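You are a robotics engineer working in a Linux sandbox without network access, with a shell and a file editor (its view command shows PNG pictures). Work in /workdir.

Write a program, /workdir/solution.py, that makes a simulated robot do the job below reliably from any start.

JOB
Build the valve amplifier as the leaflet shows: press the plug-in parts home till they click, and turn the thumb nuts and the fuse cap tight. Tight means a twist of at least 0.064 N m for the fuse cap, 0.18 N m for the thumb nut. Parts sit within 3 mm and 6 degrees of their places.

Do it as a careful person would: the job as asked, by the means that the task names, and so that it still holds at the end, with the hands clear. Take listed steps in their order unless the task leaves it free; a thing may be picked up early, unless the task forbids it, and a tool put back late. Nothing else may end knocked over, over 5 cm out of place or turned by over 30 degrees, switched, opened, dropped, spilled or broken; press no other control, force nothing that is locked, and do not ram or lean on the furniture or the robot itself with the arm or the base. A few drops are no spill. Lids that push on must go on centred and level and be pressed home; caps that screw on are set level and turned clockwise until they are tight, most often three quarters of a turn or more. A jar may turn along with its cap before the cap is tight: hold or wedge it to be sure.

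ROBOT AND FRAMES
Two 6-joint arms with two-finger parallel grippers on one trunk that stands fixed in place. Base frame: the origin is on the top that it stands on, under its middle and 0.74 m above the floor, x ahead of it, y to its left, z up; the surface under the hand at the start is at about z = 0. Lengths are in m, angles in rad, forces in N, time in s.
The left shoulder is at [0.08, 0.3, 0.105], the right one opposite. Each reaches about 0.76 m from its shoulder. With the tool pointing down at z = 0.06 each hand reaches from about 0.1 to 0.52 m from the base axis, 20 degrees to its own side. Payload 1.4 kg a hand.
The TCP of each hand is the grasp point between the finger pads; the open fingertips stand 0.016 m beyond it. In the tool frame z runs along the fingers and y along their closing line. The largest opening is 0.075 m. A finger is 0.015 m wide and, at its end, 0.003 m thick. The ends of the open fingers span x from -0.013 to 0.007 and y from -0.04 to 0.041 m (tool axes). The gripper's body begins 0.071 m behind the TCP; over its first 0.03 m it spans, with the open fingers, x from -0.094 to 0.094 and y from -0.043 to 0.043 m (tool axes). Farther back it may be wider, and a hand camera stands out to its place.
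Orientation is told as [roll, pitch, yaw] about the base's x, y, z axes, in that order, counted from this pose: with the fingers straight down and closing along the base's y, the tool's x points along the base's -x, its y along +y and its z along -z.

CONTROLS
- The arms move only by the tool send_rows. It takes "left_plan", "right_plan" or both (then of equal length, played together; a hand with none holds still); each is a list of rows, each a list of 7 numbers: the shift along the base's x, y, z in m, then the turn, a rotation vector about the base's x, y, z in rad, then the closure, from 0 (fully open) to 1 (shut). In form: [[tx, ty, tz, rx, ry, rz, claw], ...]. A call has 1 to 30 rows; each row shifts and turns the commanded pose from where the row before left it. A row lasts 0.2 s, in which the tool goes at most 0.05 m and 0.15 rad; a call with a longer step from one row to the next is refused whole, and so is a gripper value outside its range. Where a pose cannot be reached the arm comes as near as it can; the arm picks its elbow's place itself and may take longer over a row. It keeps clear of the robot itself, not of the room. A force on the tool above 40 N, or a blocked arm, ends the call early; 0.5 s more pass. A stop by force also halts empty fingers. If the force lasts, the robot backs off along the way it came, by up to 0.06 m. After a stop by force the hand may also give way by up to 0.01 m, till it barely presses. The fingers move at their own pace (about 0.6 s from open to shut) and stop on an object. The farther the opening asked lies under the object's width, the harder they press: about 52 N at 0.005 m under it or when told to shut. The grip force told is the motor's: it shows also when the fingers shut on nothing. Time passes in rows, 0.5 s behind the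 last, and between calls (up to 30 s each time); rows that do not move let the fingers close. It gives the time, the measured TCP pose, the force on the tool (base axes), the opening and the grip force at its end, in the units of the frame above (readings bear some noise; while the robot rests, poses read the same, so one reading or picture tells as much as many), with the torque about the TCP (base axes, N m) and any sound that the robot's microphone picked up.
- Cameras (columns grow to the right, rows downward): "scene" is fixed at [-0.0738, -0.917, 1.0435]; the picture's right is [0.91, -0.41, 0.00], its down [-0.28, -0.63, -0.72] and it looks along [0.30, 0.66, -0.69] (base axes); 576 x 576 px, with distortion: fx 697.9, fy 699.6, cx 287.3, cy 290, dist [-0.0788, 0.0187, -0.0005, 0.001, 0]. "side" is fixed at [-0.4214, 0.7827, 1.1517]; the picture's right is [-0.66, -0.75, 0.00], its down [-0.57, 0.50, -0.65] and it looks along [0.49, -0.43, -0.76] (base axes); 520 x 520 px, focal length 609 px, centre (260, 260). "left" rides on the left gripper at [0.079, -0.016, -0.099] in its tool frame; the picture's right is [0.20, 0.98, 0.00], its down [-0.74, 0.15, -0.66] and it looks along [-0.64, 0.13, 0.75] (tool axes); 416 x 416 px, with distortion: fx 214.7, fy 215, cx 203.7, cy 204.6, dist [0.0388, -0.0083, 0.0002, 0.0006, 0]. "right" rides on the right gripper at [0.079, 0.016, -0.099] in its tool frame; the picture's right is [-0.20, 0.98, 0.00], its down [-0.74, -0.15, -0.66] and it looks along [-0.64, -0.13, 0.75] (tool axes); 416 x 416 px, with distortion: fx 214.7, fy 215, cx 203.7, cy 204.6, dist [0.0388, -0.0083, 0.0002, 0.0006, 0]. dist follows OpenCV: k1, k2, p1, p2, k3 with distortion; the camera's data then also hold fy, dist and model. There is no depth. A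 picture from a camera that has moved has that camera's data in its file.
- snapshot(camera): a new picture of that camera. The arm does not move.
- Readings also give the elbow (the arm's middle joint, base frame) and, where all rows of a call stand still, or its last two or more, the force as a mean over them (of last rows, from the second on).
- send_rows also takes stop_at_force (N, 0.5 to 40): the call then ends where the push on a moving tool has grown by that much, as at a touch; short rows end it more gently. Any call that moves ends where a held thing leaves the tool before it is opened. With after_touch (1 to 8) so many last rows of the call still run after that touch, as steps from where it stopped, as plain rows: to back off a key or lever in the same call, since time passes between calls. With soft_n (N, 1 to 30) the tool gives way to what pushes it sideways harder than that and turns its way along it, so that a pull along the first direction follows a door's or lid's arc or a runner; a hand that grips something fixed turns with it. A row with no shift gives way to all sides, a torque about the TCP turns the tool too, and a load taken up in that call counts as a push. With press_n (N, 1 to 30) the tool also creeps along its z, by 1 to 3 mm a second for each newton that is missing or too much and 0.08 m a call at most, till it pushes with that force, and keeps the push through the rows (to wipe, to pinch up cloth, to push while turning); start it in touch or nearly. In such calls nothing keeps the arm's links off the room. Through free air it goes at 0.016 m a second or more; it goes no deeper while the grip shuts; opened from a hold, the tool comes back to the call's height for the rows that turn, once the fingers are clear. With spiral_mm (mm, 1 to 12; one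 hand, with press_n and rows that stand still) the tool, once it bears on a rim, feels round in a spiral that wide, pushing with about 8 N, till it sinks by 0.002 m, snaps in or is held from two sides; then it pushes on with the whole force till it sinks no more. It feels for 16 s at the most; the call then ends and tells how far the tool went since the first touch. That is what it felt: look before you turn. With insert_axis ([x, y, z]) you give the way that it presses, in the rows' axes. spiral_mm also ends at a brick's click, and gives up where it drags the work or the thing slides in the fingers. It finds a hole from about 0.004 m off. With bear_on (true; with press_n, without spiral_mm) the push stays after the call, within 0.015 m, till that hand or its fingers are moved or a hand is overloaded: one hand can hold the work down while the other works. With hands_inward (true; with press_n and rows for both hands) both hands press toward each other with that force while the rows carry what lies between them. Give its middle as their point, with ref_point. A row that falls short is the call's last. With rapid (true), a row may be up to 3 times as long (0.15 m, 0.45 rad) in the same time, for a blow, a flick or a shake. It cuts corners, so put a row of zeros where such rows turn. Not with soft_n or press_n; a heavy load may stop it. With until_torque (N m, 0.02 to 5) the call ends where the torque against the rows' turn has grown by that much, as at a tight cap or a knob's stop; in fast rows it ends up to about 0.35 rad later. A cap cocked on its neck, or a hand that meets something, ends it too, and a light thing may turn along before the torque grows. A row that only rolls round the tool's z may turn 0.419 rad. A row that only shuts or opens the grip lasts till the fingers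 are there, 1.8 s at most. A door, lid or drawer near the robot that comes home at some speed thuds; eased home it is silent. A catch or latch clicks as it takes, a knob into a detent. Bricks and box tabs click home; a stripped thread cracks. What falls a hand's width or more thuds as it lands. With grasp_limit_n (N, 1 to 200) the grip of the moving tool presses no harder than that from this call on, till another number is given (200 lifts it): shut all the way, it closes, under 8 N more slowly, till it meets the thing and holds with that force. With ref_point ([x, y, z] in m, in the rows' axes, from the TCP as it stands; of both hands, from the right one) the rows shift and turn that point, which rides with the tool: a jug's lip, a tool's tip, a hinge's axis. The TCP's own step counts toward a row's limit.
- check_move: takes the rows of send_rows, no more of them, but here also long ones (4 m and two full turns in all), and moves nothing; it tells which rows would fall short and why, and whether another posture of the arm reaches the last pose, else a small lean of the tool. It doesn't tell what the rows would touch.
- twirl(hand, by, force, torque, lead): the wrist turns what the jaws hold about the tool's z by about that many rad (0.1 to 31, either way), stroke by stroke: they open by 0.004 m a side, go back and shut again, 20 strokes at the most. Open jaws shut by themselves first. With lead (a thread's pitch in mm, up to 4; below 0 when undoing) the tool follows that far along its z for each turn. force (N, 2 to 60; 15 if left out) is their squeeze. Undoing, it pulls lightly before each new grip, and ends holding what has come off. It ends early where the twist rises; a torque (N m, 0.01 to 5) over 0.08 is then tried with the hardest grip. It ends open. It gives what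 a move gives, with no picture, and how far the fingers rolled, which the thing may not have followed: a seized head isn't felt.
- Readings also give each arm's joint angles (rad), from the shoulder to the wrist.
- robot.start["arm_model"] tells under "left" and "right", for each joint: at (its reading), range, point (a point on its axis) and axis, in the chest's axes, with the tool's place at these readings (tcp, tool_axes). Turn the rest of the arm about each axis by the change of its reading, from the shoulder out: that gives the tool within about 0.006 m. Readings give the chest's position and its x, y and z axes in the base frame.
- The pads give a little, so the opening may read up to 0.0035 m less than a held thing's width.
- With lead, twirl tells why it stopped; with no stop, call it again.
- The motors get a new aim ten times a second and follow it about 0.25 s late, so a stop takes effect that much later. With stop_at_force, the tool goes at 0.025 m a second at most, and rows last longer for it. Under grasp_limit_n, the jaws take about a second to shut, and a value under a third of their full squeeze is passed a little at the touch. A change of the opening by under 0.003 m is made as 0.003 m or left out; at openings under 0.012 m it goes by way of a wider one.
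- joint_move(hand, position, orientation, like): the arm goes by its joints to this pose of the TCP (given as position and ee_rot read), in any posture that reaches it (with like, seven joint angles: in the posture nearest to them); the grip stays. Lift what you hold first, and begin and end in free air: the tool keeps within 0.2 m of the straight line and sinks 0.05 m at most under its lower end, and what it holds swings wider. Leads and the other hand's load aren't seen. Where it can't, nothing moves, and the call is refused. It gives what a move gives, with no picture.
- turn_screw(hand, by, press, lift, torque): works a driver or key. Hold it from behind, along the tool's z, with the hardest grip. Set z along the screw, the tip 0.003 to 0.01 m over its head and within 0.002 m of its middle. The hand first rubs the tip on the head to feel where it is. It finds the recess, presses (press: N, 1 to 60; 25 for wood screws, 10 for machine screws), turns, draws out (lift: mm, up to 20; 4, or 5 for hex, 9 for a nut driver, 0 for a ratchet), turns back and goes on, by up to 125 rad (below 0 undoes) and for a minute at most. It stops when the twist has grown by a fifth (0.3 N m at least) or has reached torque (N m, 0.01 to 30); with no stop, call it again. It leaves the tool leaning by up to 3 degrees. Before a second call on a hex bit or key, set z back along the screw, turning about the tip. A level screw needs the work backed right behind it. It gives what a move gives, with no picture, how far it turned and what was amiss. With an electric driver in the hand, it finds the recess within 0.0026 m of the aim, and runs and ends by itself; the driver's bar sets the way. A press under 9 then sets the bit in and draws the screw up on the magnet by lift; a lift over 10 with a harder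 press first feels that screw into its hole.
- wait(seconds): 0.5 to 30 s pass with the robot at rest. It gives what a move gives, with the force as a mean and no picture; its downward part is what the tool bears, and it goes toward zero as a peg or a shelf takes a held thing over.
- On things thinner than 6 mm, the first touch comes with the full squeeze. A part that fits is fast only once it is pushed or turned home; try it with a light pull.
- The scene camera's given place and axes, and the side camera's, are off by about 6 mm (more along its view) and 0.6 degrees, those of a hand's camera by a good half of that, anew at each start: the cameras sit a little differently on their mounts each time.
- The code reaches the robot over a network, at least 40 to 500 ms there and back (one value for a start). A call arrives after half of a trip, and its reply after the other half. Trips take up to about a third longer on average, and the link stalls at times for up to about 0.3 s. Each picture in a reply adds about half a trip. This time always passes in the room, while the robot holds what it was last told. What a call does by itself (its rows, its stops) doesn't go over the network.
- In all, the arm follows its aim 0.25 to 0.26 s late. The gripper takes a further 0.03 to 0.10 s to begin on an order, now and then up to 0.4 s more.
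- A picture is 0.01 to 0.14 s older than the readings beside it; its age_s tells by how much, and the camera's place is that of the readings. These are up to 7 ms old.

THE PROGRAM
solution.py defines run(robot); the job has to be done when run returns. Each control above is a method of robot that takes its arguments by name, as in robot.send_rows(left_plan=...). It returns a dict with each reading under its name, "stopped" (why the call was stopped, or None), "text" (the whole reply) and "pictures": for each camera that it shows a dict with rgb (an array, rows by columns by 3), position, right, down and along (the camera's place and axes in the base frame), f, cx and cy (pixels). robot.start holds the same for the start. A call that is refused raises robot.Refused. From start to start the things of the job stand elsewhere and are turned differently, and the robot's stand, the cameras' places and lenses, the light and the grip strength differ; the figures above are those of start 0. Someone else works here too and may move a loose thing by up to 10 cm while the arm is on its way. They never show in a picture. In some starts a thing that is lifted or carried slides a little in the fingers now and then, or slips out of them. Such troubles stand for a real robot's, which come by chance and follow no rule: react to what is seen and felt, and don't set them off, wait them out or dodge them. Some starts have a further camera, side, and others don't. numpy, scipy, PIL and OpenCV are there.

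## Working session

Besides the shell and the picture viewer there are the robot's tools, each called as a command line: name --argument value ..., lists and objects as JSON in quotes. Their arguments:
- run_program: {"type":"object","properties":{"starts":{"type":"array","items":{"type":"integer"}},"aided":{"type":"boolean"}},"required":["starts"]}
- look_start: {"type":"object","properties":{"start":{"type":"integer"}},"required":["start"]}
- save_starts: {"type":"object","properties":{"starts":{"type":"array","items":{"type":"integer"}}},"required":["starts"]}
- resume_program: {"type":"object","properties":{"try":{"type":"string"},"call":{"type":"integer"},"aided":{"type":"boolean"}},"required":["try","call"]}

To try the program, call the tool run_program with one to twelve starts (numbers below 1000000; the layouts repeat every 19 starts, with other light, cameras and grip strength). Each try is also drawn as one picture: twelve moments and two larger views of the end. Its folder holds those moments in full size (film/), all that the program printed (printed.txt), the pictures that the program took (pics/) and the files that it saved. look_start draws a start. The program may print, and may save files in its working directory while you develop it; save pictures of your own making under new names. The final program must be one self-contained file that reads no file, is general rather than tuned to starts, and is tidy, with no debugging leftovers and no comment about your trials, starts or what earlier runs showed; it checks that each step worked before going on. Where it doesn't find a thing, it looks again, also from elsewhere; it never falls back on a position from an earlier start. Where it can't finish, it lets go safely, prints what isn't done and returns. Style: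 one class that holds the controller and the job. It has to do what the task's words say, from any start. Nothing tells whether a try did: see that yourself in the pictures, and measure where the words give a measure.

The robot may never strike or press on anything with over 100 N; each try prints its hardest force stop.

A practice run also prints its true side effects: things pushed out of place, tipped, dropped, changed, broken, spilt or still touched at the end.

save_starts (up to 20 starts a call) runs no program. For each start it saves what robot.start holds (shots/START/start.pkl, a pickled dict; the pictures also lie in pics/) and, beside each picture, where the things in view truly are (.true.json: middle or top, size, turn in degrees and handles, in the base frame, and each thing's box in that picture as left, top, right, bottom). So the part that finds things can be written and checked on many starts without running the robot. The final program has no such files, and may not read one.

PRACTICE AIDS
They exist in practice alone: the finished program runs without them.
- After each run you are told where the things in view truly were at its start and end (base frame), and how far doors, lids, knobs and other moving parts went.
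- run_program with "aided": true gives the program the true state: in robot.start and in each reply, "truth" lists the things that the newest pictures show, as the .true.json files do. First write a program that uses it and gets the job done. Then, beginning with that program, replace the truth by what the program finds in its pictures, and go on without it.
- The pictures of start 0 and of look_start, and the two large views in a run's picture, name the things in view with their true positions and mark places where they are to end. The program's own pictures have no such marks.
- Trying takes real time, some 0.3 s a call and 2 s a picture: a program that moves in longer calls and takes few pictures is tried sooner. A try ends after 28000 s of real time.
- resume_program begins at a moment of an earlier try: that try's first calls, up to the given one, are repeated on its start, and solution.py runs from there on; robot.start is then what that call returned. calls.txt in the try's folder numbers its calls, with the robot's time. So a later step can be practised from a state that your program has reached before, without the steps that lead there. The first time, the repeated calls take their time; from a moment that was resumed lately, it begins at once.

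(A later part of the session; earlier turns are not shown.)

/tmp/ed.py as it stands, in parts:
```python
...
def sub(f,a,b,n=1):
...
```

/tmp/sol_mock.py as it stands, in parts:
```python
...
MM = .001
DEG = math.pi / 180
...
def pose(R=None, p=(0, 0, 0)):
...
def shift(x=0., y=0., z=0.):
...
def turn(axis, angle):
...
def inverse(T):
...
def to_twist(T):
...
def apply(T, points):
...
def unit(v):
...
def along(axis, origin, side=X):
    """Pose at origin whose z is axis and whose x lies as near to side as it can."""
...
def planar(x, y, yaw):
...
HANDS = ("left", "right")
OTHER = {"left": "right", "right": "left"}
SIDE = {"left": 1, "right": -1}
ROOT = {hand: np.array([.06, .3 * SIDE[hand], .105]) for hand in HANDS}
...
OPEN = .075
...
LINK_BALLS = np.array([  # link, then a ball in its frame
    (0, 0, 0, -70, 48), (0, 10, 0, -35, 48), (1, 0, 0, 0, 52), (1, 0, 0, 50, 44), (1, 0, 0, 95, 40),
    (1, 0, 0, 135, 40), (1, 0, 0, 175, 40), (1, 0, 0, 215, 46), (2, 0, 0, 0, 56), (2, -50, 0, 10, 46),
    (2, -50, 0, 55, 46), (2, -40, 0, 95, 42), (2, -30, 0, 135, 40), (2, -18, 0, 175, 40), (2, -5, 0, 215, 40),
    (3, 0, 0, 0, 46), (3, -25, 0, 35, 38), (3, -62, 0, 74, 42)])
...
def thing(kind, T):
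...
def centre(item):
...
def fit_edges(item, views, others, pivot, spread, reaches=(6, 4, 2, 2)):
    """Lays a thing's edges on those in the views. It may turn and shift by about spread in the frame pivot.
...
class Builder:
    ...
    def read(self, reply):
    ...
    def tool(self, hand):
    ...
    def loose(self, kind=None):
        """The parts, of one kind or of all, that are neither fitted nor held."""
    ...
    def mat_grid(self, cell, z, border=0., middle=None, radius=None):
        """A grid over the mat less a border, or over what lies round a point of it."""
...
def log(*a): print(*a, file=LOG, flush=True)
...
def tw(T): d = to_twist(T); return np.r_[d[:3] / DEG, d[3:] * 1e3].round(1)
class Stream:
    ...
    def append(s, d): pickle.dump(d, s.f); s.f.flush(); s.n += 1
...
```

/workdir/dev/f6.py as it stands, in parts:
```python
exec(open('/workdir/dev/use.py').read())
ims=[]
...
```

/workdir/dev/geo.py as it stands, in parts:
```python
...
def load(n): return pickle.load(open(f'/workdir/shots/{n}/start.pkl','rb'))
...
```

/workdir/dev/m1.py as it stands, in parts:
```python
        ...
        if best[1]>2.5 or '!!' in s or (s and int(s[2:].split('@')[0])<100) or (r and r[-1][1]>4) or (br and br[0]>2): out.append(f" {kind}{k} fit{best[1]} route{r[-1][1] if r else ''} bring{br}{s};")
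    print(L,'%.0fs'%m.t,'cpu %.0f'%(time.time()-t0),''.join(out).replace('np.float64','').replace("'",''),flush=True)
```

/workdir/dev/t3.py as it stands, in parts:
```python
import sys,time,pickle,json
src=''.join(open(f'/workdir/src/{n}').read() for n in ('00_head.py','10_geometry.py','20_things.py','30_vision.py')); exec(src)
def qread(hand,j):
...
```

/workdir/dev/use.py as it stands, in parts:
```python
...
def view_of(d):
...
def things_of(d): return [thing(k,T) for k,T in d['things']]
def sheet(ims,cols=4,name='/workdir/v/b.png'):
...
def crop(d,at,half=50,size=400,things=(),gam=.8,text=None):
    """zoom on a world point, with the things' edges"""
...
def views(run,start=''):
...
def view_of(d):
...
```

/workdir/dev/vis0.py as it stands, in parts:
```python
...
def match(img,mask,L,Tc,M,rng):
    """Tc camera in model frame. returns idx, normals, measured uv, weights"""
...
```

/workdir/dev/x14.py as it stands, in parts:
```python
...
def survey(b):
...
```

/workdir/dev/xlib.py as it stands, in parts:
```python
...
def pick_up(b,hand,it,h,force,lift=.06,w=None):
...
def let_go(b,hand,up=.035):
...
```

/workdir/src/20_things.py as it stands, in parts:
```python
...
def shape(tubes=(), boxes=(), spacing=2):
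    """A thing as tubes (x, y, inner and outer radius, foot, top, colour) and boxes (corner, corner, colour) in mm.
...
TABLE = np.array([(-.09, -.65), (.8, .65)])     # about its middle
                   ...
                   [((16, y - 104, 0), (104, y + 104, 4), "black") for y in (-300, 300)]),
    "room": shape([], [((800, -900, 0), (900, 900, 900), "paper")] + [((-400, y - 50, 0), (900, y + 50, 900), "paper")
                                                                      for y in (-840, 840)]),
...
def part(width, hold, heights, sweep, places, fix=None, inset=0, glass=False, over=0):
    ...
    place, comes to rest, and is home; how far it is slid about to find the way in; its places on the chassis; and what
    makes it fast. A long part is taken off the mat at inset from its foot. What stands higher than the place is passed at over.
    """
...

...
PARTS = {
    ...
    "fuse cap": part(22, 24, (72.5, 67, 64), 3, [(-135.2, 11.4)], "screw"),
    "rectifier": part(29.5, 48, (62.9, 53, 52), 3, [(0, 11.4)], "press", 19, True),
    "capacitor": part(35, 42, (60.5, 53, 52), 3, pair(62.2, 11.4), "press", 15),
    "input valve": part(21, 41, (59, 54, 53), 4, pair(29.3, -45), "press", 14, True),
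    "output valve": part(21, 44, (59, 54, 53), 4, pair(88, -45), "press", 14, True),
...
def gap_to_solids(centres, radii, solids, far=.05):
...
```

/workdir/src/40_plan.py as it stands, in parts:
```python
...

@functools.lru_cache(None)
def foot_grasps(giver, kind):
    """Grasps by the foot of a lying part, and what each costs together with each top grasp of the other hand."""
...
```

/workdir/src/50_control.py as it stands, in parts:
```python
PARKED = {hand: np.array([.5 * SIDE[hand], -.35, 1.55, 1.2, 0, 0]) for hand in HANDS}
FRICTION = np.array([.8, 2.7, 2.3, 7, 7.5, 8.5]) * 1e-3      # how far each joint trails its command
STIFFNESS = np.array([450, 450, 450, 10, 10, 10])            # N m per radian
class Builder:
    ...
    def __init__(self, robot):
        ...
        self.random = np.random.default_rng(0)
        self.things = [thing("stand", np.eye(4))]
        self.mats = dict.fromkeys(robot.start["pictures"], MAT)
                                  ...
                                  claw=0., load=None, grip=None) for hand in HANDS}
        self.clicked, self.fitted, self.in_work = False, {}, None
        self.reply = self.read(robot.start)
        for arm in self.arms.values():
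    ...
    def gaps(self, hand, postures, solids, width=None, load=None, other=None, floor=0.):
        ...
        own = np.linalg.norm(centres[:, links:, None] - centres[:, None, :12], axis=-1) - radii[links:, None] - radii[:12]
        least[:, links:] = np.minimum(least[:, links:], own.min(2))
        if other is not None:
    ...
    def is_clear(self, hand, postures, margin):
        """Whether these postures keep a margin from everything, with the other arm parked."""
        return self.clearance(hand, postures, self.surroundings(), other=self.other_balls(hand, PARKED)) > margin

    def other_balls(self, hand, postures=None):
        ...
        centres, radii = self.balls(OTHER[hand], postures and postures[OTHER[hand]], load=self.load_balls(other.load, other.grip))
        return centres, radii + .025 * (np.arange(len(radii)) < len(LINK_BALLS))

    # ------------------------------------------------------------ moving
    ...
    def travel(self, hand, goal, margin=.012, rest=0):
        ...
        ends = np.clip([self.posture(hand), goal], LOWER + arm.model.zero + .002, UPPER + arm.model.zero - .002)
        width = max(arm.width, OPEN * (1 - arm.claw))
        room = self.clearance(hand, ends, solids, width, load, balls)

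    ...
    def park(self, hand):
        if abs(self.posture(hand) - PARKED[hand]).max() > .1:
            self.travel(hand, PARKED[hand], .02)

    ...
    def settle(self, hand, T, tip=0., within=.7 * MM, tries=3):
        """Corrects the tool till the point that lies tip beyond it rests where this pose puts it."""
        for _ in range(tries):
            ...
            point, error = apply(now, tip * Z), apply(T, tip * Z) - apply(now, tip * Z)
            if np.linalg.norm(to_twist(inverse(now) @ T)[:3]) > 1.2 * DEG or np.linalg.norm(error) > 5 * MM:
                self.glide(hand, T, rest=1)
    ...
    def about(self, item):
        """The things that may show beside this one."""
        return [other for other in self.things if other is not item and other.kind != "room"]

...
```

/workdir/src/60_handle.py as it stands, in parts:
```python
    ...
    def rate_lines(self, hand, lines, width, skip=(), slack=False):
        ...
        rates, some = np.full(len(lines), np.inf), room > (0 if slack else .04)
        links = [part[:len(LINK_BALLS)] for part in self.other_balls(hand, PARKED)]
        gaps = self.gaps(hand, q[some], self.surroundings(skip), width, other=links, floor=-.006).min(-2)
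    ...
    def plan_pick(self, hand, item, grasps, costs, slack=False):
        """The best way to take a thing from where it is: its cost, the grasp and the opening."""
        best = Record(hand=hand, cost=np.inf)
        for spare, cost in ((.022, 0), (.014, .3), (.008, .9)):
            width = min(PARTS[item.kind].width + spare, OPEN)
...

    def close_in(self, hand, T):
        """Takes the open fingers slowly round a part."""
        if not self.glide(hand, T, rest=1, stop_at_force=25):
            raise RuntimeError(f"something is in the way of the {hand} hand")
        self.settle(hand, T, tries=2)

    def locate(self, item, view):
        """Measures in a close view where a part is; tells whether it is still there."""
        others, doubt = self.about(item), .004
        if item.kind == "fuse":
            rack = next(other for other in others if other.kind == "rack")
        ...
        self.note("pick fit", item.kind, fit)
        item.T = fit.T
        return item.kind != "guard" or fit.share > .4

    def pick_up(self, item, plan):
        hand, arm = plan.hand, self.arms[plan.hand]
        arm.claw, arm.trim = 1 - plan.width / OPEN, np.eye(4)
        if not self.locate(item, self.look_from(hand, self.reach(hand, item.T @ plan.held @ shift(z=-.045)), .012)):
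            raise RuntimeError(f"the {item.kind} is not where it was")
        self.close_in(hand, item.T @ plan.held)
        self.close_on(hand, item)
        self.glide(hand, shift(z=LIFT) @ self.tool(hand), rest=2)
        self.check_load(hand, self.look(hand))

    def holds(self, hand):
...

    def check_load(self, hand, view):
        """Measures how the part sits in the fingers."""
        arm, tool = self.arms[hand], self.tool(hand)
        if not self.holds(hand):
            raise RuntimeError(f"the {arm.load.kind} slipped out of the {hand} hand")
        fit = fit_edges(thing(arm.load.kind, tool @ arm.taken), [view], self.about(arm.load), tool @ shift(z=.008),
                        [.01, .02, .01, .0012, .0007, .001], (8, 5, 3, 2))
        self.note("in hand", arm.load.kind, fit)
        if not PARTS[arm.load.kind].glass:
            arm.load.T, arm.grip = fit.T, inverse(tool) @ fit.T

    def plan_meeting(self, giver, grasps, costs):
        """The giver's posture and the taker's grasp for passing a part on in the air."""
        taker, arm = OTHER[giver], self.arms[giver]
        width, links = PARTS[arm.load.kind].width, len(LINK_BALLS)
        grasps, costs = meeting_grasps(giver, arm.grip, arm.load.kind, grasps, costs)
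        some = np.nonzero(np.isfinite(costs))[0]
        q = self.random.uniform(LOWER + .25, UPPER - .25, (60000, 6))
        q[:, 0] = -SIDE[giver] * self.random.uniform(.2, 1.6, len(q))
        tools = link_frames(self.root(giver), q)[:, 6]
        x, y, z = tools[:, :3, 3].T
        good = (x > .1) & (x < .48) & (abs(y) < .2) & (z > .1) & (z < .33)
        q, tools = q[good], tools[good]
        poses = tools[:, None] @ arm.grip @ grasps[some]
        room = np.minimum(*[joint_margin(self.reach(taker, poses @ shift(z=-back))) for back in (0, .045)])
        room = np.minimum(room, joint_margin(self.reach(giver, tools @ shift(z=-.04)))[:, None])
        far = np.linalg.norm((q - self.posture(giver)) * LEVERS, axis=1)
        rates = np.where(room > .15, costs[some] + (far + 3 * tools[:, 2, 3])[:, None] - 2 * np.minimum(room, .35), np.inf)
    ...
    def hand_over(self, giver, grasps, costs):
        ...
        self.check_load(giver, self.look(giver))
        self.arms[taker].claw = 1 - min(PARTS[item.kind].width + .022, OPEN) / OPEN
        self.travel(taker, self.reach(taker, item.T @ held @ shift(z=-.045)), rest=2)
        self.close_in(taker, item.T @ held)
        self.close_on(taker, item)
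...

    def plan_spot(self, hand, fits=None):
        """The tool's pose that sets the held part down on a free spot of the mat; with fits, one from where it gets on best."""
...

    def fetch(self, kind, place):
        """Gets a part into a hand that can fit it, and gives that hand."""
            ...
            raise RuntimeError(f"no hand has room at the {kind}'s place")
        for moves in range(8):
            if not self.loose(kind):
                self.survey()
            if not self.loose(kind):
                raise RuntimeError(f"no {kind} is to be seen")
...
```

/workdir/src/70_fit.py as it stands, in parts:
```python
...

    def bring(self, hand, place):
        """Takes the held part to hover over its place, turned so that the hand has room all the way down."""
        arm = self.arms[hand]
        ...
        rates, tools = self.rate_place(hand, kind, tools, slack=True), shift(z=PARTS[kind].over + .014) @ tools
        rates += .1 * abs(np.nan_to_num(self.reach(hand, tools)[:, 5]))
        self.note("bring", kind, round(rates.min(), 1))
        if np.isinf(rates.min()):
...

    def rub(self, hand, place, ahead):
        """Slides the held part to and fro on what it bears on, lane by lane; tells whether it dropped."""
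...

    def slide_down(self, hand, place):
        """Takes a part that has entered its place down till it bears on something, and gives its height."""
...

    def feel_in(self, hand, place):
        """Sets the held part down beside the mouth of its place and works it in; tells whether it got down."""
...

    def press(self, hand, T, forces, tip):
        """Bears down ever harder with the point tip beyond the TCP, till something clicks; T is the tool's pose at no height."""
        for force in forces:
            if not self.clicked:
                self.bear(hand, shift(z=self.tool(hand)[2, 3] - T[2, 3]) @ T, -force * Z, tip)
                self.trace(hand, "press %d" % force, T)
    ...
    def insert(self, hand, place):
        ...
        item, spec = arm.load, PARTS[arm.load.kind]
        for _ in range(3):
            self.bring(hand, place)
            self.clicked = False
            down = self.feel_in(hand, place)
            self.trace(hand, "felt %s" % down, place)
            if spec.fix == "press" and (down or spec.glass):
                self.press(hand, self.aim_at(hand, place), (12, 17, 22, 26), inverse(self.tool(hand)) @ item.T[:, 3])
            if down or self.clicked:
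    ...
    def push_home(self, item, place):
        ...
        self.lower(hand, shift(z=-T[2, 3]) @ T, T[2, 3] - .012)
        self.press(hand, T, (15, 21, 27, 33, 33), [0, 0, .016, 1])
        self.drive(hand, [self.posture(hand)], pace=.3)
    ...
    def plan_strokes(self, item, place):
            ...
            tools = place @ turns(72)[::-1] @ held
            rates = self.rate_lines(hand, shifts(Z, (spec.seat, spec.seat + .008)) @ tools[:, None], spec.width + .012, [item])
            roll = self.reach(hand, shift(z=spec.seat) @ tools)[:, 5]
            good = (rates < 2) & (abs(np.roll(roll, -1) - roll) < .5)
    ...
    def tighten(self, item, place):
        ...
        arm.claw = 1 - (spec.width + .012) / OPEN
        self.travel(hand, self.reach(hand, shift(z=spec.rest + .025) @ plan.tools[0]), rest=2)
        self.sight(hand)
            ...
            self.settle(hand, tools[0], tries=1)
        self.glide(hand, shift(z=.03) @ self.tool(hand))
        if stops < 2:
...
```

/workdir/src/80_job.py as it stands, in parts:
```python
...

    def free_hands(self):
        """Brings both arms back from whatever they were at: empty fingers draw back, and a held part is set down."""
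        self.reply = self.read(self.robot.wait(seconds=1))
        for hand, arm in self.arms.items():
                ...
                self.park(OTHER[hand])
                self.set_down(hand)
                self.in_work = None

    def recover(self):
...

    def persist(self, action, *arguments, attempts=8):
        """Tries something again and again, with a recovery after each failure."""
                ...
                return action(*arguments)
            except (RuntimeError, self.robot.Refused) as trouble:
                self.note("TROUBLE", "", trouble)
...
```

```bash
cd /workdir; cat > /tmp/a.py <<'E'
exec(open('/workdir/dev/use.py').read())
out=[]
for f in sorted(glob.glob('/workdir/runs/028_start*')):
    s=int(f.split('start')[1])
    for d in views('028',s):
        a=d['arms'].get(d['camera'])
        if a and a['load']: d['start']=s; out.append(d)
pickle.dump(out,open('/workdir/dev/inhand.pkl','wb')); print(len(out))
import collections
res=collections.defaultdict(list)
for i,d in enumerate(out):
    a=d['arms'][d['camera']]; v=view_of(d); th=things_of(d); T=a['tool']@a['grip']; k=int(np.argmin([np.abs(t.T-T).sum() for t in th])); it=th.pop(k); th=[t for t in th if t.kind!='room']
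    f=fit_edges(it,[v],th,a['tool']@shift(z=.008),[.01, .02, .01, .0012, .0007, .001], (8, 5, 3, 2))
    res[a['load']].append((round(f.share,2),i,d['start'],d['n']))
for k,r in res.items(): r.sort(); print(k,len(r),'median',r[len(r)//2][0],str(r[:7]).replace('np.float64',''))
pickle.dump(dict(res),open('/tmp/res.pkl','wb'))
E
python3 /tmp/a.py
```

```text
790
transformer 79 median 0.81 [((0.5), 5, 57, 161), ((0.54), 6, 57, 163), ((0.59), 684, 68, 146), ((0.6), 118, 59, 160), ((0.62), 119, 59, 162), ((0.63), 291, 61, 149), ((0.63), 685, 68, 148)]
nut 116 median 0.73 [((0.11), 281, 60, 1242), ((0.11), 419, 62, 1191), ((0.16), 280, 60, 1240), ((0.23), 420, 62, 1193), ((0.24), 192, 59, 1287), ((0.24), 193, 59, 1289), ((0.26), 194, 59, 1315)]
fuse 33 median 0.57 [((0.07), 128, 59, 424), ((0.12), 13, 57, 417), ((0.13), 129, 59, 426), ((0.19), 127, 59, 422), ((0.25), 217, 60, 437), ((0.29), 95, 58, 413), ((0.31), 594, 66, 422)]
fuse cap 34 median 0.86 [((0.57), 361, 62, 440), ((0.62), 362, 62, 442), ((0.65), 733, 70, 467), ((0.66), 512, 64, 440), ((0.68), 734, 70, 470), ((0.7), 220, 60, 469), ((0.71), 219, 60, 467)]
rectifier 61 median 0.43 [((0.21), 517, 64, 537), ((0.23), 514, 64, 524), ((0.23), 515, 64, 526), ((0.24), 135, 59, 554), ((0.24), 447, 63, 562), ((0.24), 518, 64, 539), ((0.26), 20, 57, 534)]
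capacitor 120 median 0.55 [((0.12), 452, 63, 609), ((0.12), 453, 63, 611), ((0.28), 712, 68, 663), ((0.29), 522, 64, 588), ((0.32), 319, 61, 627), ((0.32), 523, 64, 590), ((0.32), 747, 70, 683)]
input valve 103 median 0.36 [((0.14), 150, 59, 713), ((0.16), 154, 59, 729), ((0.17), 153, 59, 727), ((0.19), 152, 59, 723), ((0.19), 625, 66, 821), ((0.21), 42, 57, 747), ((0.22), 715, 68, 710)]
output valve 95 median 0.4 [((0.14), 48, 57, 808), ((0.15), 392, 62, 829), ((0.16), 49, 57, 810), ((0.2), 253, 60, 863), ((0.2), 343, 61, 881), ((0.22), 764, 70, 835), ((0.23), 45, 57, 795)]
can 84 median 0.6 [((0.14), 494, 63, 1077), ((0.22), 556, 64, 957), ((0.22), 780, 70, 1028), ((0.26), 647, 66, 1076), ((0.31), 263, 60, 971), ((0.31), 268, 60, 1034), ((0.32), 61, 57, 944)]
guard 28 median 0.82 [((0.54), 273, 60, 1084), ((0.66), 562, 64, 1003), ((0.67), 185, 59, 1112), ((0.67), 654, 66, 1136), ((0.68), 653, 66, 1134), ((0.71), 561, 64, 1001), ((0.72), 563, 64, 1042)]
knob 37 median 0.55 [((0.37), 424, 62, 1336), ((0.38), 574, 64, 1346), ((0.43), 575, 64, 1348), ((0.47), 666, 66, 1447), ((0.48), 80, 57, 1424), ((0.48), 578, 64, 1381), ((0.49), 667, 66, 1449)]
```

```bash
cd /workdir; cat > dev/ih.py <<'E'
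exec(open('/workdir/dev/use.py').read())
IH=pickle.load(open('/workdir/dev/inhand.pkl','rb'))
def case(i):
    d=IH[i]; a=d['arms'][d['camera']]; v=view_of(d); th=things_of(d); T=a['tool']@a['grip']; k=int(np.argmin([np.abs(t.T-T).sum() for t in th])); it=th.pop(k)
    return d,a,v,it,[t for t in th if t.kind!='room']
def show(ids,Ts=None,size=270,cols=6):
    ims=[]
    for j,i in enumerate(ids):
        d,a,v,it,th=case(i)
        if Ts is not None: it.T=Ts[j]
        ims.append(crop(d,apply(a['tool'],[0,0,.012]) if abs(a['grip'][2,2])>.6 else centre(it),80,size,[it],text=f"{i} s{d['start']} n{d['n']}"))
    sheet(ims,cols)
E
cat > /tmp/a.py <<'E'
exec(open('/workdir/dev/ih.py').read())
show([281,419,280,192,128,13,127,217,517,514,135,712,150,154,625,42,48,392,253,343,556,780,647,263])
E
python3 /tmp/a.py
```

```text
(no output)
```

View /workdir/v/b.png

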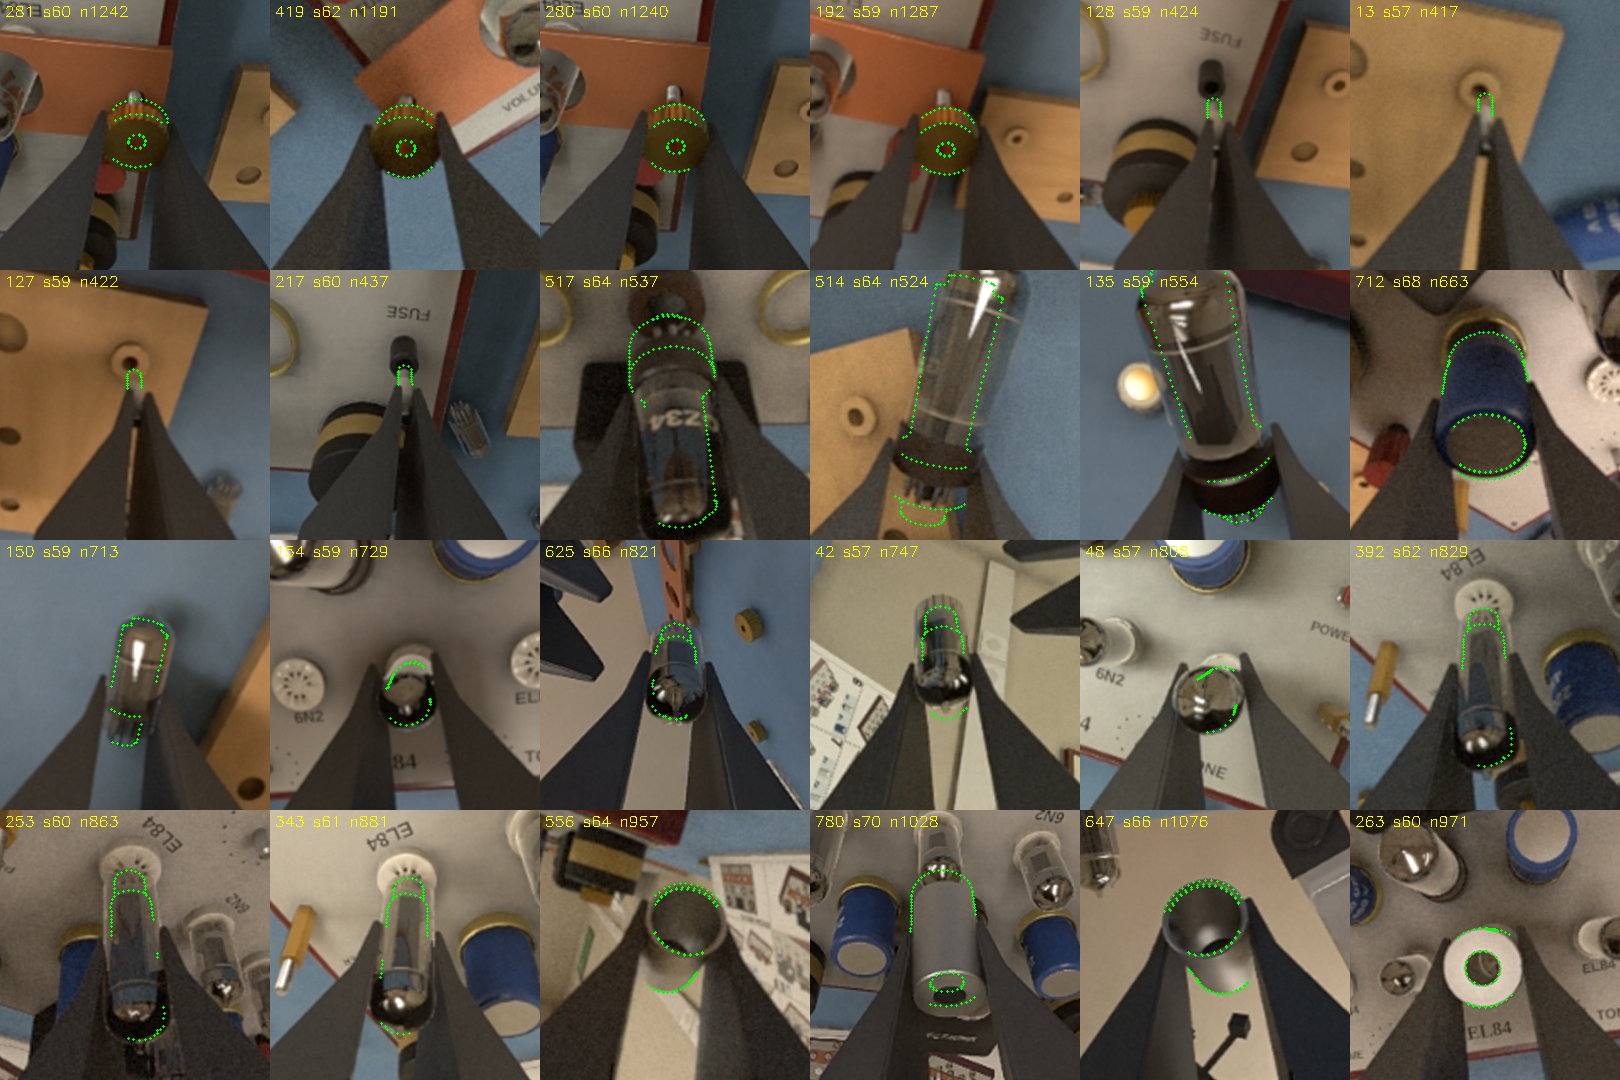

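```bash
cd /workdir; cat > /tmp/a.py <<'E'
import re,glob,collections
for kind in ('transformer','nut','fuse','fuse cap','rectifier','capacitor','input valve','output valve','can','guard','knob'):
    rows=[]
    for f in sorted(glob.glob('/workdir/runs/028_start*/log.txt')):
        cur=None
        for l in open(f):
            if l.startswith('====='): cur=re.match(r'===== (.*) \d t',l).group(1)
            if cur==kind and l.startswith('['):
                z=[float(m[3]) for m in re.findall(r'\[([\d.]+)N (-?[\d.]+) (-?[\d.]+) (-?[\d.]+)\]',l)]
                res='T' if 'felt True' in l else 'S' if 'stuck' in l else 'F'
                rows.append('%s%d:%s'%(res,len(z),','.join('%.1f'%-v for v in (z if len(z)<4 else [z[0],z[-2],z[-1]]))))
    print(kind,' '.join(rows))
E
python3 /tmp/a.py
```

```text
transformer T1:5.3 T1:3.5 T1:4.5 T2:1.4,3.3 T3:0.6,1.2,3.3 T1:5.0 T1:2.2
nut T2:0.6,2.8 S1:6.6 S1:2.6 T2:1.6,5.7 T3:1.4,0.5,3.6 T2:0.0,4.4 F16:-0.3,0.7,1.4 T6:-0.6,0.0,2.2 T1:5.7 T6:-0.5,-0.2,1.7 T4:0.0,1.2,3.2 T1:3.4 T2:0.6,4.4 T1:2.6 T1:4.8 T2:1.5,3.2 T2:0.1,2.6 T3:0.8,0.3,1.8 T4:-0.2,0.7,4.0 S1:2.6 T1:3.8 T1:2.5 T3:0.4,0.7,1.6 T2:1.5,4.3
fuse T5:-0.3,0.6,2.0 T4:-0.1,0.4,2.9 T4:-0.1,0.8,3.8 T5:0.3,1.5,2.8 T3:0.3,0.6,4.5 T4:-0.2,-0.2,2.8 T6:-0.4,0.0,3.5 T2:1.3,2.0
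fuse cap T4:0.6,1.2,4.0 T1:2.9 T2:1.1,3.7 T3:-0.4,0.1,2.4 T4:-0.3,1.2,4.8 T4:-0.2,1.1,3.0 T1:3.5 T4:0.1,0.9,4.0 T4:0.1,0.8,4.4
rectifier T2:1.1,2.3 T1:2.4 T1:3.0
capacitor S4:1.5,0.9,1.8 T1:2.5 S1:2.3 S1:2.1 S1:1.8 S1:2.3 S1:1.9 S1:1.9 S1:2.0 S2:1.4,1.8 S1:1.8 T1:2.7 T7:0.5,1.1,1.8 T2:1.1,4.1 T3:1.2,1.4,1.8 T2:1.0,2.6 T3:0.3,0.0,2.1 F16:-0.3,0.8,-0.3 T3:-0.4,0.8,2.2 T1:2.4 T3:0.1,0.8,2.8 S3:0.9,0.8,2.2 T4:0.8,1.1,2.7 S11:0.2,0.6,1.6 T7:0.5,1.6,1.6 T4:0.2,0.5,2.3 T5:0.0,1.2,1.9 T4:-0.1,0.1,3.1
input valve T1:2.2 F16:0.4,0.5,0.1 T1:5.5 F16:-0.5,-0.9,-0.3 F16:0.7,0.8,0.5 F16:-0.3,-0.6,0.1 T2:1.0,2.8 F16:0.1,-0.5,0.4 T2:1.2,2.5 T2:1.0,2.0 F16:-0.1,-0.6,-0.2 T1:3.2 T4:0.1,0.9,4.0 T2:-0.4,2.6 T1:2.4 F16:-0.3,-0.1,-0.1 F16:-0.2,-0.1,0.0 T1:3.0 T3:0.8,0.5,2.6
output valve T1:3.3 T2:1.4,3.6 T1:3.4 F16:-0.4,-0.3,-0.2 T2:1.3,3.8 T4:1.2,0.6,2.3 F16:0.5,0.7,0.7 T2:0.5,2.4 T2:1.1,2.5 T2:0.7,2.2 T2:1.2,3.0 T1:6.1 T2:0.5,2.5 F16:-0.3,-0.3,-0.5 F16:-0.4,-0.2,-0.1 F16:0.1,0.5,0.3 F16:0.1,0.4,0.3
can 
guard S1:5.4 S1:2.9 T1:5.2 T3:0.1,0.3,2.5 S7:0.6,1.2,2.1 F16:0.9,0.3,1.1 T10:1.3,1.4,2.1 T6:0.3,1.1,2.8
knob S4:-0.0,-0.2,2.1 T1:5.1 T1:3.8 T1:4.0 T1:3.5 T5:-0.2,1.0,2.7 T1:3.1
```

```bash
cd /workdir; cat > /tmp/a.py <<'E'
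exec(open('/workdir/dev/ih.py').read())
import collections
def search(kind,T0,tool,v,th):
    pivot=tool@shift(z=.008); down=unit(-tool[2,:3]*[1,0,1])
    def fit(T,spread,reaches): return fit_edges(thing(kind,T),[v],th,pivot,spread,reaches)
    f0=fit(T0,[.01,.02,.01,.0012,.0007,.001],(8,5,3,2))
    alts=[fit(pivot@pose(None,down*s)@turn(Y,a*DEG)@inverse(pivot)@T0,[.01,.1,.01,.003,.0007,.003],(8,5,3,2)) for a in range(-60,61,15) for s in (0,.008)]
    return f0,max(alts,key=lambda f:f.share*min(f.count,60))
rng=np.random.default_rng(0); R=[]
ids=[i for i in range(len(IH)) if IH[i]['arms'][IH[i]['camera']]['load'] not in('guard','transformer','fuse')]
for i in ids[int(sys.argv[1])::2]:
    d,a,v,it,th=case(i); t=time.time(); f0,f1=search(it.kind,it.T,a['tool'],v,th)
    P=a['tool']@shift(z=.008); off=tw(inverse(P)@f1.T@inverse(it.T)@P)
    Tw=P@turn(Y,rng.choice([-1,1])*rng.uniform(20,50)*DEG)@shift(*rng.normal(size=3)*[.002,0,.002])@inverse(P)@it.T
    g0,g1=search(it.kind,Tw,a['tool'],v,th); off2=tw(inverse(P)@g1.T@inverse(it.T)@P)
    R.append((i,it.kind,abs(a['grip'][2,2])>.7,f0.share,f1.share,f1.count,off,g0.share,g1.share,off2,f1.T))
pickle.dump(R,open(f'/tmp/R{sys.argv[1]}.pkl','wb')); print(time.time()-t)
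E
export OMP_NUM_THREADS=1 OPENBLAS_NUM_THREADS=1; timeout 570 python3 /tmp/a.py 0 & timeout 570 python3 /tmp/a.py 1; wait
```

```text
1.0411946773529053
1.0189340114593506
```

```bash
cd /workdir; cat > /tmp/b.py <<'E'
import pickle,numpy as np
R=pickle.load(open('/tmp/R0.pkl','rb'))+pickle.load(open('/tmp/R1.pkl','rb'))
np.set_printoptions(precision=0,suppress=True)
for kind in sorted({r[1] for r in R}):
  for top in (False,True):
    S=[r for r in R if r[1]==kind and r[2]==top]
    if not S: continue
    big=lambda o:abs(o[1])>8 or np.linalg.norm(o[3:])>4
    o=[]
    for m in (.1,.2,.3):
        fp=[r[0] for r in S if r[4]>r[3]+m and big(r[6])]; tp=sum(r[8]>r[7]+m and not big(r[9]) for r in S); wr=sum(r[8]>r[7]+m and big(r[9]) for r in S)
        o.append(f'm{m}: false {len(fp)}{fp if len(fp)<5 else ""} found {tp} wrong {wr}')
    print(kind,'top' if top else 'side',len(S),' | '.join(o))
for r in R:
    if r[0] in(452,453,494): print(r[:7])
E
python3 /tmp/b.py
```

```text
can side 38 m0.1: false 8 found 27 wrong 11 | m0.2: false 3[556, 781, 494] found 27 wrong 9 | m0.3: false 2[781, 494] found 26 wrong 6
can top 46 m0.1: false 5 found 39 wrong 6 | m0.2: false 0[] found 37 wrong 4 | m0.3: false 0[] found 26 wrong 2
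capacitor side 51 m0.1: false 5 found 41 wrong 9 | m0.2: false 2[453, 452] found 39 wrong 9 | m0.3: false 2[453, 452] found 36 wrong 8
capacitor top 69 m0.1: false 4[317, 526, 609, 710] found 51 wrong 18 | m0.2: false 1[317] found 48 wrong 15 | m0.3: false 0[] found 42 wrong 14
fuse cap top 34 m0.1: false 5 found 22 wrong 12 | m0.2: false 2[361, 733] found 22 wrong 11 | m0.3: false 0[] found 21 wrong 7
input valve side 46 m0.1: false 26 found 5 wrong 33 | m0.2: false 15 found 2 wrong 21 | m0.3: false 5 found 1 wrong 4
input valve top 57 m0.1: false 41 found 4 wrong 47 | m0.2: false 24 found 3 wrong 32 | m0.3: false 15 found 1 wrong 15
knob top 37 m0.1: false 4[199, 573, 665, 424] found 19 wrong 12 | m0.2: false 1[424] found 15 wrong 7 | m0.3: false 0[] found 10 wrong 6
nut top 116 m0.1: false 18 found 83 wrong 28 | m0.2: false 3[212, 419, 94] found 82 wrong 20 | m0.3: false 0[] found 75 wrong 13
output valve side 40 m0.1: false 31 found 5 wrong 30 | m0.2: false 12 found 1 wrong 17 | m0.3: false 7 found 1 wrong 9
output valve top 55 m0.1: false 45 found 2 wrong 42 | m0.2: false 21 found 1 wrong 20 | m0.3: false 11 found 1 wrong 11
rectifier side 28 m0.1: false 11 found 7 wrong 17 | m0.2: false 4[20, 135, 223, 600] found 3 wrong 9 | m0.3: false 2[20, 223] found 2 wrong 5
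rectifier top 33 m0.1: false 15 found 9 wrong 14 | m0.2: false 6 found 8 wrong 7 | m0.3: false 1[602] found 7 wrong 3
(453, 'capacitor', np.False_, np.float64(0.12056737588652482), np.float64(0.7777777777777778), 144, array([  0.,   2.,  -0., -12.,   0.,  14.]))
(452, 'capacitor', np.False_, np.float64(0.12408759124087591), np.float64(0.43283582089552236), 67, array([ -0., -55.,   0.,  -2.,   0.,  -4.]))
(494, 'can', np.False_, np.float64(0.13636363636363635), np.float64(0.7388059701492538), 134, array([  0., -58.,  -0., -11.,  -0.,  12.]))
```

```bash
cd /workdir; cp -r src /tmp/src_028; cat > /tmp/e.py <<'E'
exec(open('/workdir/dev/ed.py').read())
# things
sub('20_things.py','''    "room": shape(''','''    "bases": shape([], [((29, y - 108, 0), (91, y + 108, 53), "black") for y in (-300, 300)]),     # shunned by the arms
    "room": shape(''')
sub('20_things.py','"press", 19, True)','"press", 19, True, 73)')
sub('20_things.py','"press", 14, True)','"press", 14, True, 69)',2)
sub('20_things.py','''What stands higher than the place is passed at over.''','''Its foot travels at over, if that is given.''')
# plan
sub('40_plan.py','''@functools.lru_cache(None)
def foot_grasps''','''def tipped(kind, angle):
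    """The pose of a part that is tipped by an angle from the way it rests, and touches the mat."""
    T = turn(Y, angle) @ (lying(kind) if PARTS[kind].inset else np.eye(4))
    balls = balls_of(thing(kind, T))
    return shift(z=(balls[:, 3] - apply(T, balls[:, :3])[:, 2]).max() * (angle != 0)) @ T


@functools.lru_cache(None)
def foot_grasps''')
# control
sub('50_control.py','''FRICTION =''','''ASIDE = {hand: np.array([2 * SIDE[hand], -.1, 1.6, 1.35, 0, 0]) for hand in HANDS}
FRICTION =''')
sub('50_control.py','''[thing("stand", np.eye(4))]''','''[thing("stand", np.eye(4)), thing("bases", np.eye(4))]''')
sub('50_control.py','''        self.clicked, self.fitted, self.in_work = False, {}, None
''','''        self.clicked, self.fitted, self.in_work, self.parked, self.misses = False, {}, None, PARKED, []
''')
sub('50_control.py','np.minimum(least[:, links:], own.min(2))','np.minimum(least[:, links:], own.min(2) - .008)')
sub('50_control.py','other=self.other_balls(hand, PARKED)) > margin','other=self.other_balls(hand, self.parked)) > margin')
sub('50_control.py','''        return centres, radii + .025 * (np.arange(len(radii)) < len(LINK_BALLS))
''','''        return centres, radii + np.pad(np.where(np.arange(len(LINK_BALLS)) < 4, .008, .025), (0, len(radii) - len(LINK_BALLS)))
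''')
sub('50_control.py','''        width = max(arm.width, OPEN * (1 - arm.claw))
''','''        if not abs(ends[1] - goal).max() < .03:
            raise RuntimeError(f"out of the {hand} arm's reach")
        width = max(arm.width, OPEN * (1 - arm.claw))
''')
sub('50_control.py','''        if abs(self.posture(hand) - PARKED[hand]).max() > .1:
            self.travel(hand, PARKED[hand], .02)''','''        if abs(self.posture(hand) - self.parked[hand]).max() > .1:
            self.travel(hand, self.parked[hand], .02)''')
sub('50_control.py','''rests where this pose puts it."""''','''rests where this pose puts it, or bears on something."""''')
sub('50_control.py','''            if np.linalg.norm(to_twist(inverse(now) @ T)[:3]) > 1.2''','''            if error[2] < 0 and self.arms[hand].force[2] > 12:
                break
            if np.linalg.norm(to_twist(inverse(now) @ T)[:3]) > 1.2''')
sub('50_control.py','other.kind != "room"]','other.kind not in ("room", "bases")]')
# handle
sub('60_handle.py','self.other_balls(hand, PARKED)]','self.other_balls(hand, self.parked)]')
sub('60_handle.py','''        """The best way to take a thing from where it is: its cost, the grasp and the opening."""
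        best = Record(hand=hand, cost=np.inf)
''','''        """The best way to take a thing from where it is, unlike those that failed: its cost, the grasp and the opening."""
        best = Record(hand=hand, cost=np.inf)
        for T in (miss.T for miss in self.misses if miss.hand == hand):
            costs = costs + 4 * np.exp(-(((item.T @ grasps - T) / [.8, .8, .8, .04]) ** 2).sum((1, 2)))
''')
between('60_handle.py','    def close_in(','    def locate(','''    def close_in(self, hand, T):
        """Takes the open fingers slowly round a part."""
        done = self.glide(hand, T @ shift(z=-.003), rest=1, stop_at_force=25)
        if done:
            self.settle(hand, T)
        if not done or np.linalg.norm((self.tool(hand) - T)[:3, 3]) > .006:
            raise RuntimeError(f"something is in the way of the {hand} hand")

''')
sub('60_handle.py','''        others, doubt = self.about(item), .004
''','''        others, doubt, before = self.about(item), .004, centre(item)
''')
sub('60_handle.py','''        item.T = fit.T
        return item.kind != "guard" or fit.share > .4
''','''        item.T = fit.T
        # One view leaves the distance open: share what it has found between the part's place and the arm's height.
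        ray = unit(centre(item) - view.T[:3, 3])
        weights = ray / np.array([.004, .004, .0015]) ** 2
        item.T = pose(None, ray * np.clip((before - centre(item)) @ weights / (ray @ weights), -.006, .006)) @ item.T
        return item.kind != "guard" or fit.share > .4
''')
sub('60_handle.py','''        arm.claw, arm.trim = 1 - plan.width / OPEN, np.eye(4)
        if not self.locate(item, self.look_from(hand, self.reach(hand, item.T @ plan.held @ shift(z=-.045)), .012)):
            raise RuntimeError(f"the {item.kind} is not where it was")
        self.close_in(hand, item.T @ plan.held)
        self.close_on(hand, item)
''','''        arm.claw, arm.trim = 1 - plan.width / OPEN, np.eye(4)
        self.misses.append(Record(hand=hand, T=item.T @ plan.held))
        if not self.locate(item, self.look_from(hand, self.reach(hand, item.T @ plan.held @ shift(z=-.045)), .012)):
            raise RuntimeError(f"the {item.kind} is not where it was")
        self.close_in(hand, item.T @ plan.held)
        self.close_on(hand, item)
        self.misses.pop()
''')
between('60_handle.py','    def check_load(','    def plan_meeting(','''    def check_load(self, hand, view):
        """Measures how the part sits in the fingers, and objects if it has slid or swung in them. Glass shows too faintly."""
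        arm, tool = self.arms[hand], self.tool(hand)
        item, pads = arm.load, tool @ shift(z=.008)
        if not self.holds(hand):
            raise RuntimeError(f"the {item.kind} slipped out of the {hand} hand")
        if PARTS[item.kind].glass:
            return

        def fit_from(motion, swing, slide):
            start = thing(item.kind, pads @ motion @ shift(z=-.008) @ arm.taken)
            return fit_edges(start, [view], self.about(item), pads, [.01, swing, .01, slide, .0007, slide], (8, 5, 3, 2))

        fit = best = fit_from(np.eye(4), .02, .0012)
        self.note("in hand", item.kind, fit)
        if fit.share < .3:
            fits = [fit_from(motion @ turn(Y, angle * DEG), .1, .003) for angle in range(-60, 61, 15)
                    for motion in shifts(unit(-tool[2, :3] * [1, 0, 1]), (0, .008, .016))]
            best = max(fits, key=lambda other: other.share * min(other.count, 60))
        slid = best.share > fit.share + .3 and best.count > 40 and np.linalg.norm(to_twist(inverse(fit.T) @ best.T) * ([.03] * 3 + [1] * 3)) > .006
        item.T = best.T if slid else fit.T
        arm.grip = inverse(tool) @ item.T
        if slid:
            self.note("slid", item.kind, (round(best.share, 2), tw(inverse(pads) @ best.T @ inverse(fit.T) @ pads)))
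            raise RuntimeError(f"the {item.kind} has slid in the {hand} hand")

''')
sub('60_handle.py','''        self.arms[taker].claw = 1 - min(PARTS[item.kind].width + .022, OPEN) / OPEN
        self.travel(taker, self.reach(taker, item.T @ held @ shift(z=-.045)), rest=2)
''','''        way = self.reach(taker, item.T @ held @ shifts(-Z, (0, .02, .045)))
        for spare in (.04, .034, .028, .022):
            width = min(PARTS[item.kind].width + spare, OPEN)
            if self.clearance(taker, way, self.surroundings(), width, other=self.balls(giver)).min() > .004:
                break
        self.note("spare", item.kind, spare)
        self.arms[taker].claw = 1 - width / OPEN
        self.travel(taker, way[-1], rest=2)
''')
between('60_handle.py','    def plan_spot(','    def fetch(','''    def plan_spot(self, hand, tilt, fits):
        """The tool's pose that sets the held part down, tipped by tilt, on a free spot of the mat, or None.

        With fits, it is a spot from which the part gets on best.
        """
        arm = self.arms[hand]
        kind = arm.load.kind
        width, balls, solids = PARTS[kind].width + .014, balls_of(arm.load), self.surroundings()
        holds = tipped(kind, tilt) @ spins(kind) @ inverse(arm.grip)
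        holds = holds[(holds[:, 2, 2] < -.5) & (abs(holds[:, 2, 1]) < .4)]
        if not len(holds):
            return None
        sunk = clear_of_mat(holds, width)
        holds = shifts(Z, sunk) @ holds
        spots = self.mat_grid(.02, 0, .08).reshape(-1, 3)
        apart = cdist(spots, [ROOT[hand], ROOT[OTHER[hand]], .1 * Z])
        spots = spots[(spots[:, 0] < .45) & (apart[:, 0] < .55) & (apart.min(1) > .2)]
        spots = np.array([planar(x, y, self.random.uniform(0, 2 * np.pi)) for x, y, _ in spots])
        poses = spots @ tipped(kind, 0)
        centres = balls[:, :3] @ poses[:, :3, :3].transpose(0, 2, 1) + poses[:, None, :3, 3]
        rim = (np.diff(TABLE, axis=0) / 2 - abs(centres[..., :2] - self.room.T[:2, 3] - TABLE.mean(0))).min(2)
        room = np.minimum(gap_to_solids(centres, balls[:, 3], solids, .06), rim - .03).min(1)
        best = Record(cost=np.inf, T=None)
        for count, k in enumerate(np.argsort(self.random.random(len(poses)) * .06 - room)[:300]):
            if best.cost < 1.5 + count / 40:
                break
            if room[k] > .012:
                tools = (spots[k] @ holds)[:, None]
                lines = np.concatenate([shifts(Z, (0, .015, .04)) @ tools, tools @ shift(z=-.04)], 1)
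                rates = self.rate_lines(hand, lines, width) + ((sunk - sunk.min()) / (1.5 * MM)) ** 2
                if rates.min() < best.cost:
                    cost = rates.min() + 20 * (.06 - room[k]) + (self.plan_route(thing(kind, poses[k]), fits).cost if fits else 0)
                    if cost < best.cost:
                        best = Record(cost=cost, T=tools[rates.argmin(), 0])
        self.note("spot", kind, (round(best.cost, 1), count, round(tilt / DEG)))
        return best.T

    def set_down(self, hand, fits=None):
        """Puts the held part on the mat as it rests best; where the grasp does not allow that, tipped as little as can be."""
        item = self.arms[hand].load
        options = itertools.product(np.array([0, 20, -20, 35, -35, 48, -48]) * DEG, (fits, None) if fits else (None,))
        T = next((T for option in options for T in [self.plan_spot(hand, *option)] if T is not None), None)
        if T is None:
            raise RuntimeError(f"no room on the mat for the {item.kind}")
        self.travel(hand, self.reach(hand, shift(z=.04) @ T))
        if self.glide(hand, T, pace=.2, rest=1, stop_at_force=20):
            self.settle(hand, T, tries=1)
        long = PARTS[item.kind].inset > 0
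        rest = along(item.T[:3, 2] * [1, 1, 0], centre(item), Z) if long else along(Z, centre(item), item.T[:3, 0])
        rest[2, 3] = item.shape.half[0 if long else 2]
        self.let_go(hand, self.tool(hand) @ shift(z=-.04))
        item.T = rest @ shift(*-item.shape.middle)

    def relay(self, item, fits):
        """Moves a part to a spot from which it gets to its place; a short one that has fallen over is stood up on the way."""
        for slack in (False, True):
            self.parked = {hand: (ASIDE if slack and self.is_clear(hand, [ASIDE[hand]], .03) else PARKED)[hand] for hand in HANDS}
            plan = min((self.plan_pick(hand, item, *any_grasps(item), slack) for hand in HANDS), key=lambda plan: plan.cost)
            self.note("relay", item.kind, (plan.hand, round(plan.cost, 1)))
            if plan.cost < (np.inf if slack else 4):
                fallen = item.T[2, 2] < .7 and not PARTS[item.kind].inset
                self.pick_up(item, plan)
                if fallen:
                    self.hand_over(plan.hand, *top_grasps(item.kind))
                return self.set_down(OTHER[plan.hand] if fallen else plan.hand, fits)
        raise RuntimeError(f"no hand gets hold of the {item.kind}")

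''')
sub('60_handle.py','''        for moves in range(8):
            if not self.loose(kind):
                self.survey()''','''        for moves in range(8):
            self.parked = PARKED
            if not self.loose(kind):
                self.survey()''')
# fit
sub('70_fit.py','''    def bring(self, hand, place):
        """Takes the held part to hover over its place, turned so that the hand has room all the way down."""''','''    def bring(self, hand, place, whim):
        """Takes the held part to hover over its place, turned so that the hand has room all the way down; whim varies that turn."""''')
sub('70_fit.py','''        rates += .1 * abs(np.nan_to_num(self.reach(hand, tools)[:, 5]))
''','''        rates += .1 * abs(np.nan_to_num(self.reach(hand, tools)[:, 5])) + whim * self.random.random(len(rates))
''')
between('70_fit.py','    def rub(','    def slide_down(','''    def rub(self, hand, place, ahead, sweep):
        """Slides the held part to and fro on what it bears on, lane by lane; tells whether it got lower."""
        arm, T, level = self.arms[hand], self.aim_at(hand, place), self.height(hand)
        across, pulls, give = np.cross(Z, ahead), [2., 2.], 1.6 * MM
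        for count, lane in enumerate((0, .2, -.2, -.4, 0, .4, .6, .2, -.3, -.6, -.8, -.4, .4, .8, 1, -1)):
            spot = sweep * ((-1) ** count * (1 + count / 24) * ahead + lane * across)
            way = unit(spot - (arm.load.T - place)[:3, 3] * [1, 1, 0])
            self.bear(hand, pose(None, spot + level * Z) @ T, pulls[count % 2] * way - 10 * Z, pace=.2)
            end = (arm.load.T - place)[:3, 3]
            self.slid(count, pulls[count % 2], end @ ahead, end @ across, end[2] - level)
            pulls[count % 2] = np.clip(pulls[count % 2] + 300 * (spot - end) @ way, 0, 8)
            if end[2] < level - give and not self.clicked:
                if self.slide_down(hand, place) < level - 2.5 * MM or self.is_down(hand):
                    return True
                give = level - end[2] + .6 * MM       # it was the arm that gave
            if self.clicked:
                return True
        return False

    def is_down(self, hand):
        spec = PARTS[self.arms[hand].load.kind]
        return self.clicked or self.height(hand) < spec.rest + (.006 if spec.glass and self.height(hand) < spec.entry - .002 else .003)

''')
between('70_fit.py','    def feel_in(','    def press(','''    def feel_in(self, hand, place, sweep):
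        """Sets the held part down beside the mouth of its place and works it in; tells whether it got down."""
        T, spec = self.aim_at(hand, place), PARTS[self.arms[hand].load.kind]
        ahead = unit(T[:3, 0] * [1, 1, 0])
        beside, deep = pose(None, -spec.sweep * ahead) @ T, spec.entry - (.009 if spec.glass else .0035)
        self.glide(hand, shift(z=(spec.over if spec.glass else spec.entry) + .003) @ beside, pace=.3, rest=1)
        entered = self.lower(hand, beside, deep - .003) < deep
        self.trace(hand, "set down", place)
        if entered:
            self.slide_down(hand, place)
        for count, way in enumerate((ahead, np.cross(Z, ahead), -np.cross(Z, ahead), -ahead)):
            if (entered or count or self.clicked) and self.is_down(hand):
                return True
            if not self.rub(hand, place, way, sweep):
                return False
            self.trace(hand, "lower", place)
        return self.is_down(hand)

''')
sub('70_fit.py','''            if not self.clicked:
                self.bear(hand, shift(z=self.tool''','''            if not self.clicked and self.arms[hand].force[2] < 32:
                self.bear(hand, shift(z=self.tool''')
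sub('70_fit.py','''        for _ in range(3):
            self.bring(hand, place)
            self.clicked = False
            down = self.feel_in(hand, place)
''','''        for attempt in range(4):
            self.bring(hand, place, .3 * attempt)
            self.clicked = False
            down = self.feel_in(hand, place, spec.sweep * (1 + attempt / 4))
''')
sub('70_fit.py','(12, 17, 22, 26)','(12, 18, 23, 28, 32, 36)')
sub('70_fit.py','(15, 21, 27, 33, 33)','(15, 21, 27, 32, 36, 40)')
sub('70_fit.py','''            rates = self.rate_lines(hand, shifts(Z, (spec.seat, spec.seat + .008)) @ tools[:, None], spec.width + .012, [item])
''','''            lines = shifts(Z, (spec.seat, spec.rest + .002, spec.rest + .02)) @ tools[:, None]
            rates = self.rate_lines(hand, lines, spec.width + .012, [item])
''')
sub('70_fit.py','shift(z=spec.rest + .025) @ plan.tools[0]','shift(z=spec.rest + .02) @ plan.tools[0]')
sub('70_fit.py','self.glide(hand, shift(z=.03) @ self.tool(hand))','self.glide(hand, shift(z=spec.rest + .02) @ plan.tools[steps])')
# job
sub('80_job.py','''                self.set_down(hand)
                self.in_work = None
''','''                self.set_down(hand)
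''')
sub('80_job.py','''

    def free_hands''','''
    def free_hands''')
sub('80_job.py','attempts=8','attempts=10')
sub('80_job.py','except (RuntimeError, self.robot.Refused) as trouble','except Exception as trouble',2)
E
python3 /tmp/e.py && ./build.sh dev/xlib.py dev/x14.py; grep -h "^   sight" runs/028_start*/log.txt | awk '{print $(NF-1)}' | sort -n | head -8 | tr '\n' ' '
```

```text
2290 solution.py
0.01 0.03 0.05 0.13 0.32 0.35 0.37 0.40 
```

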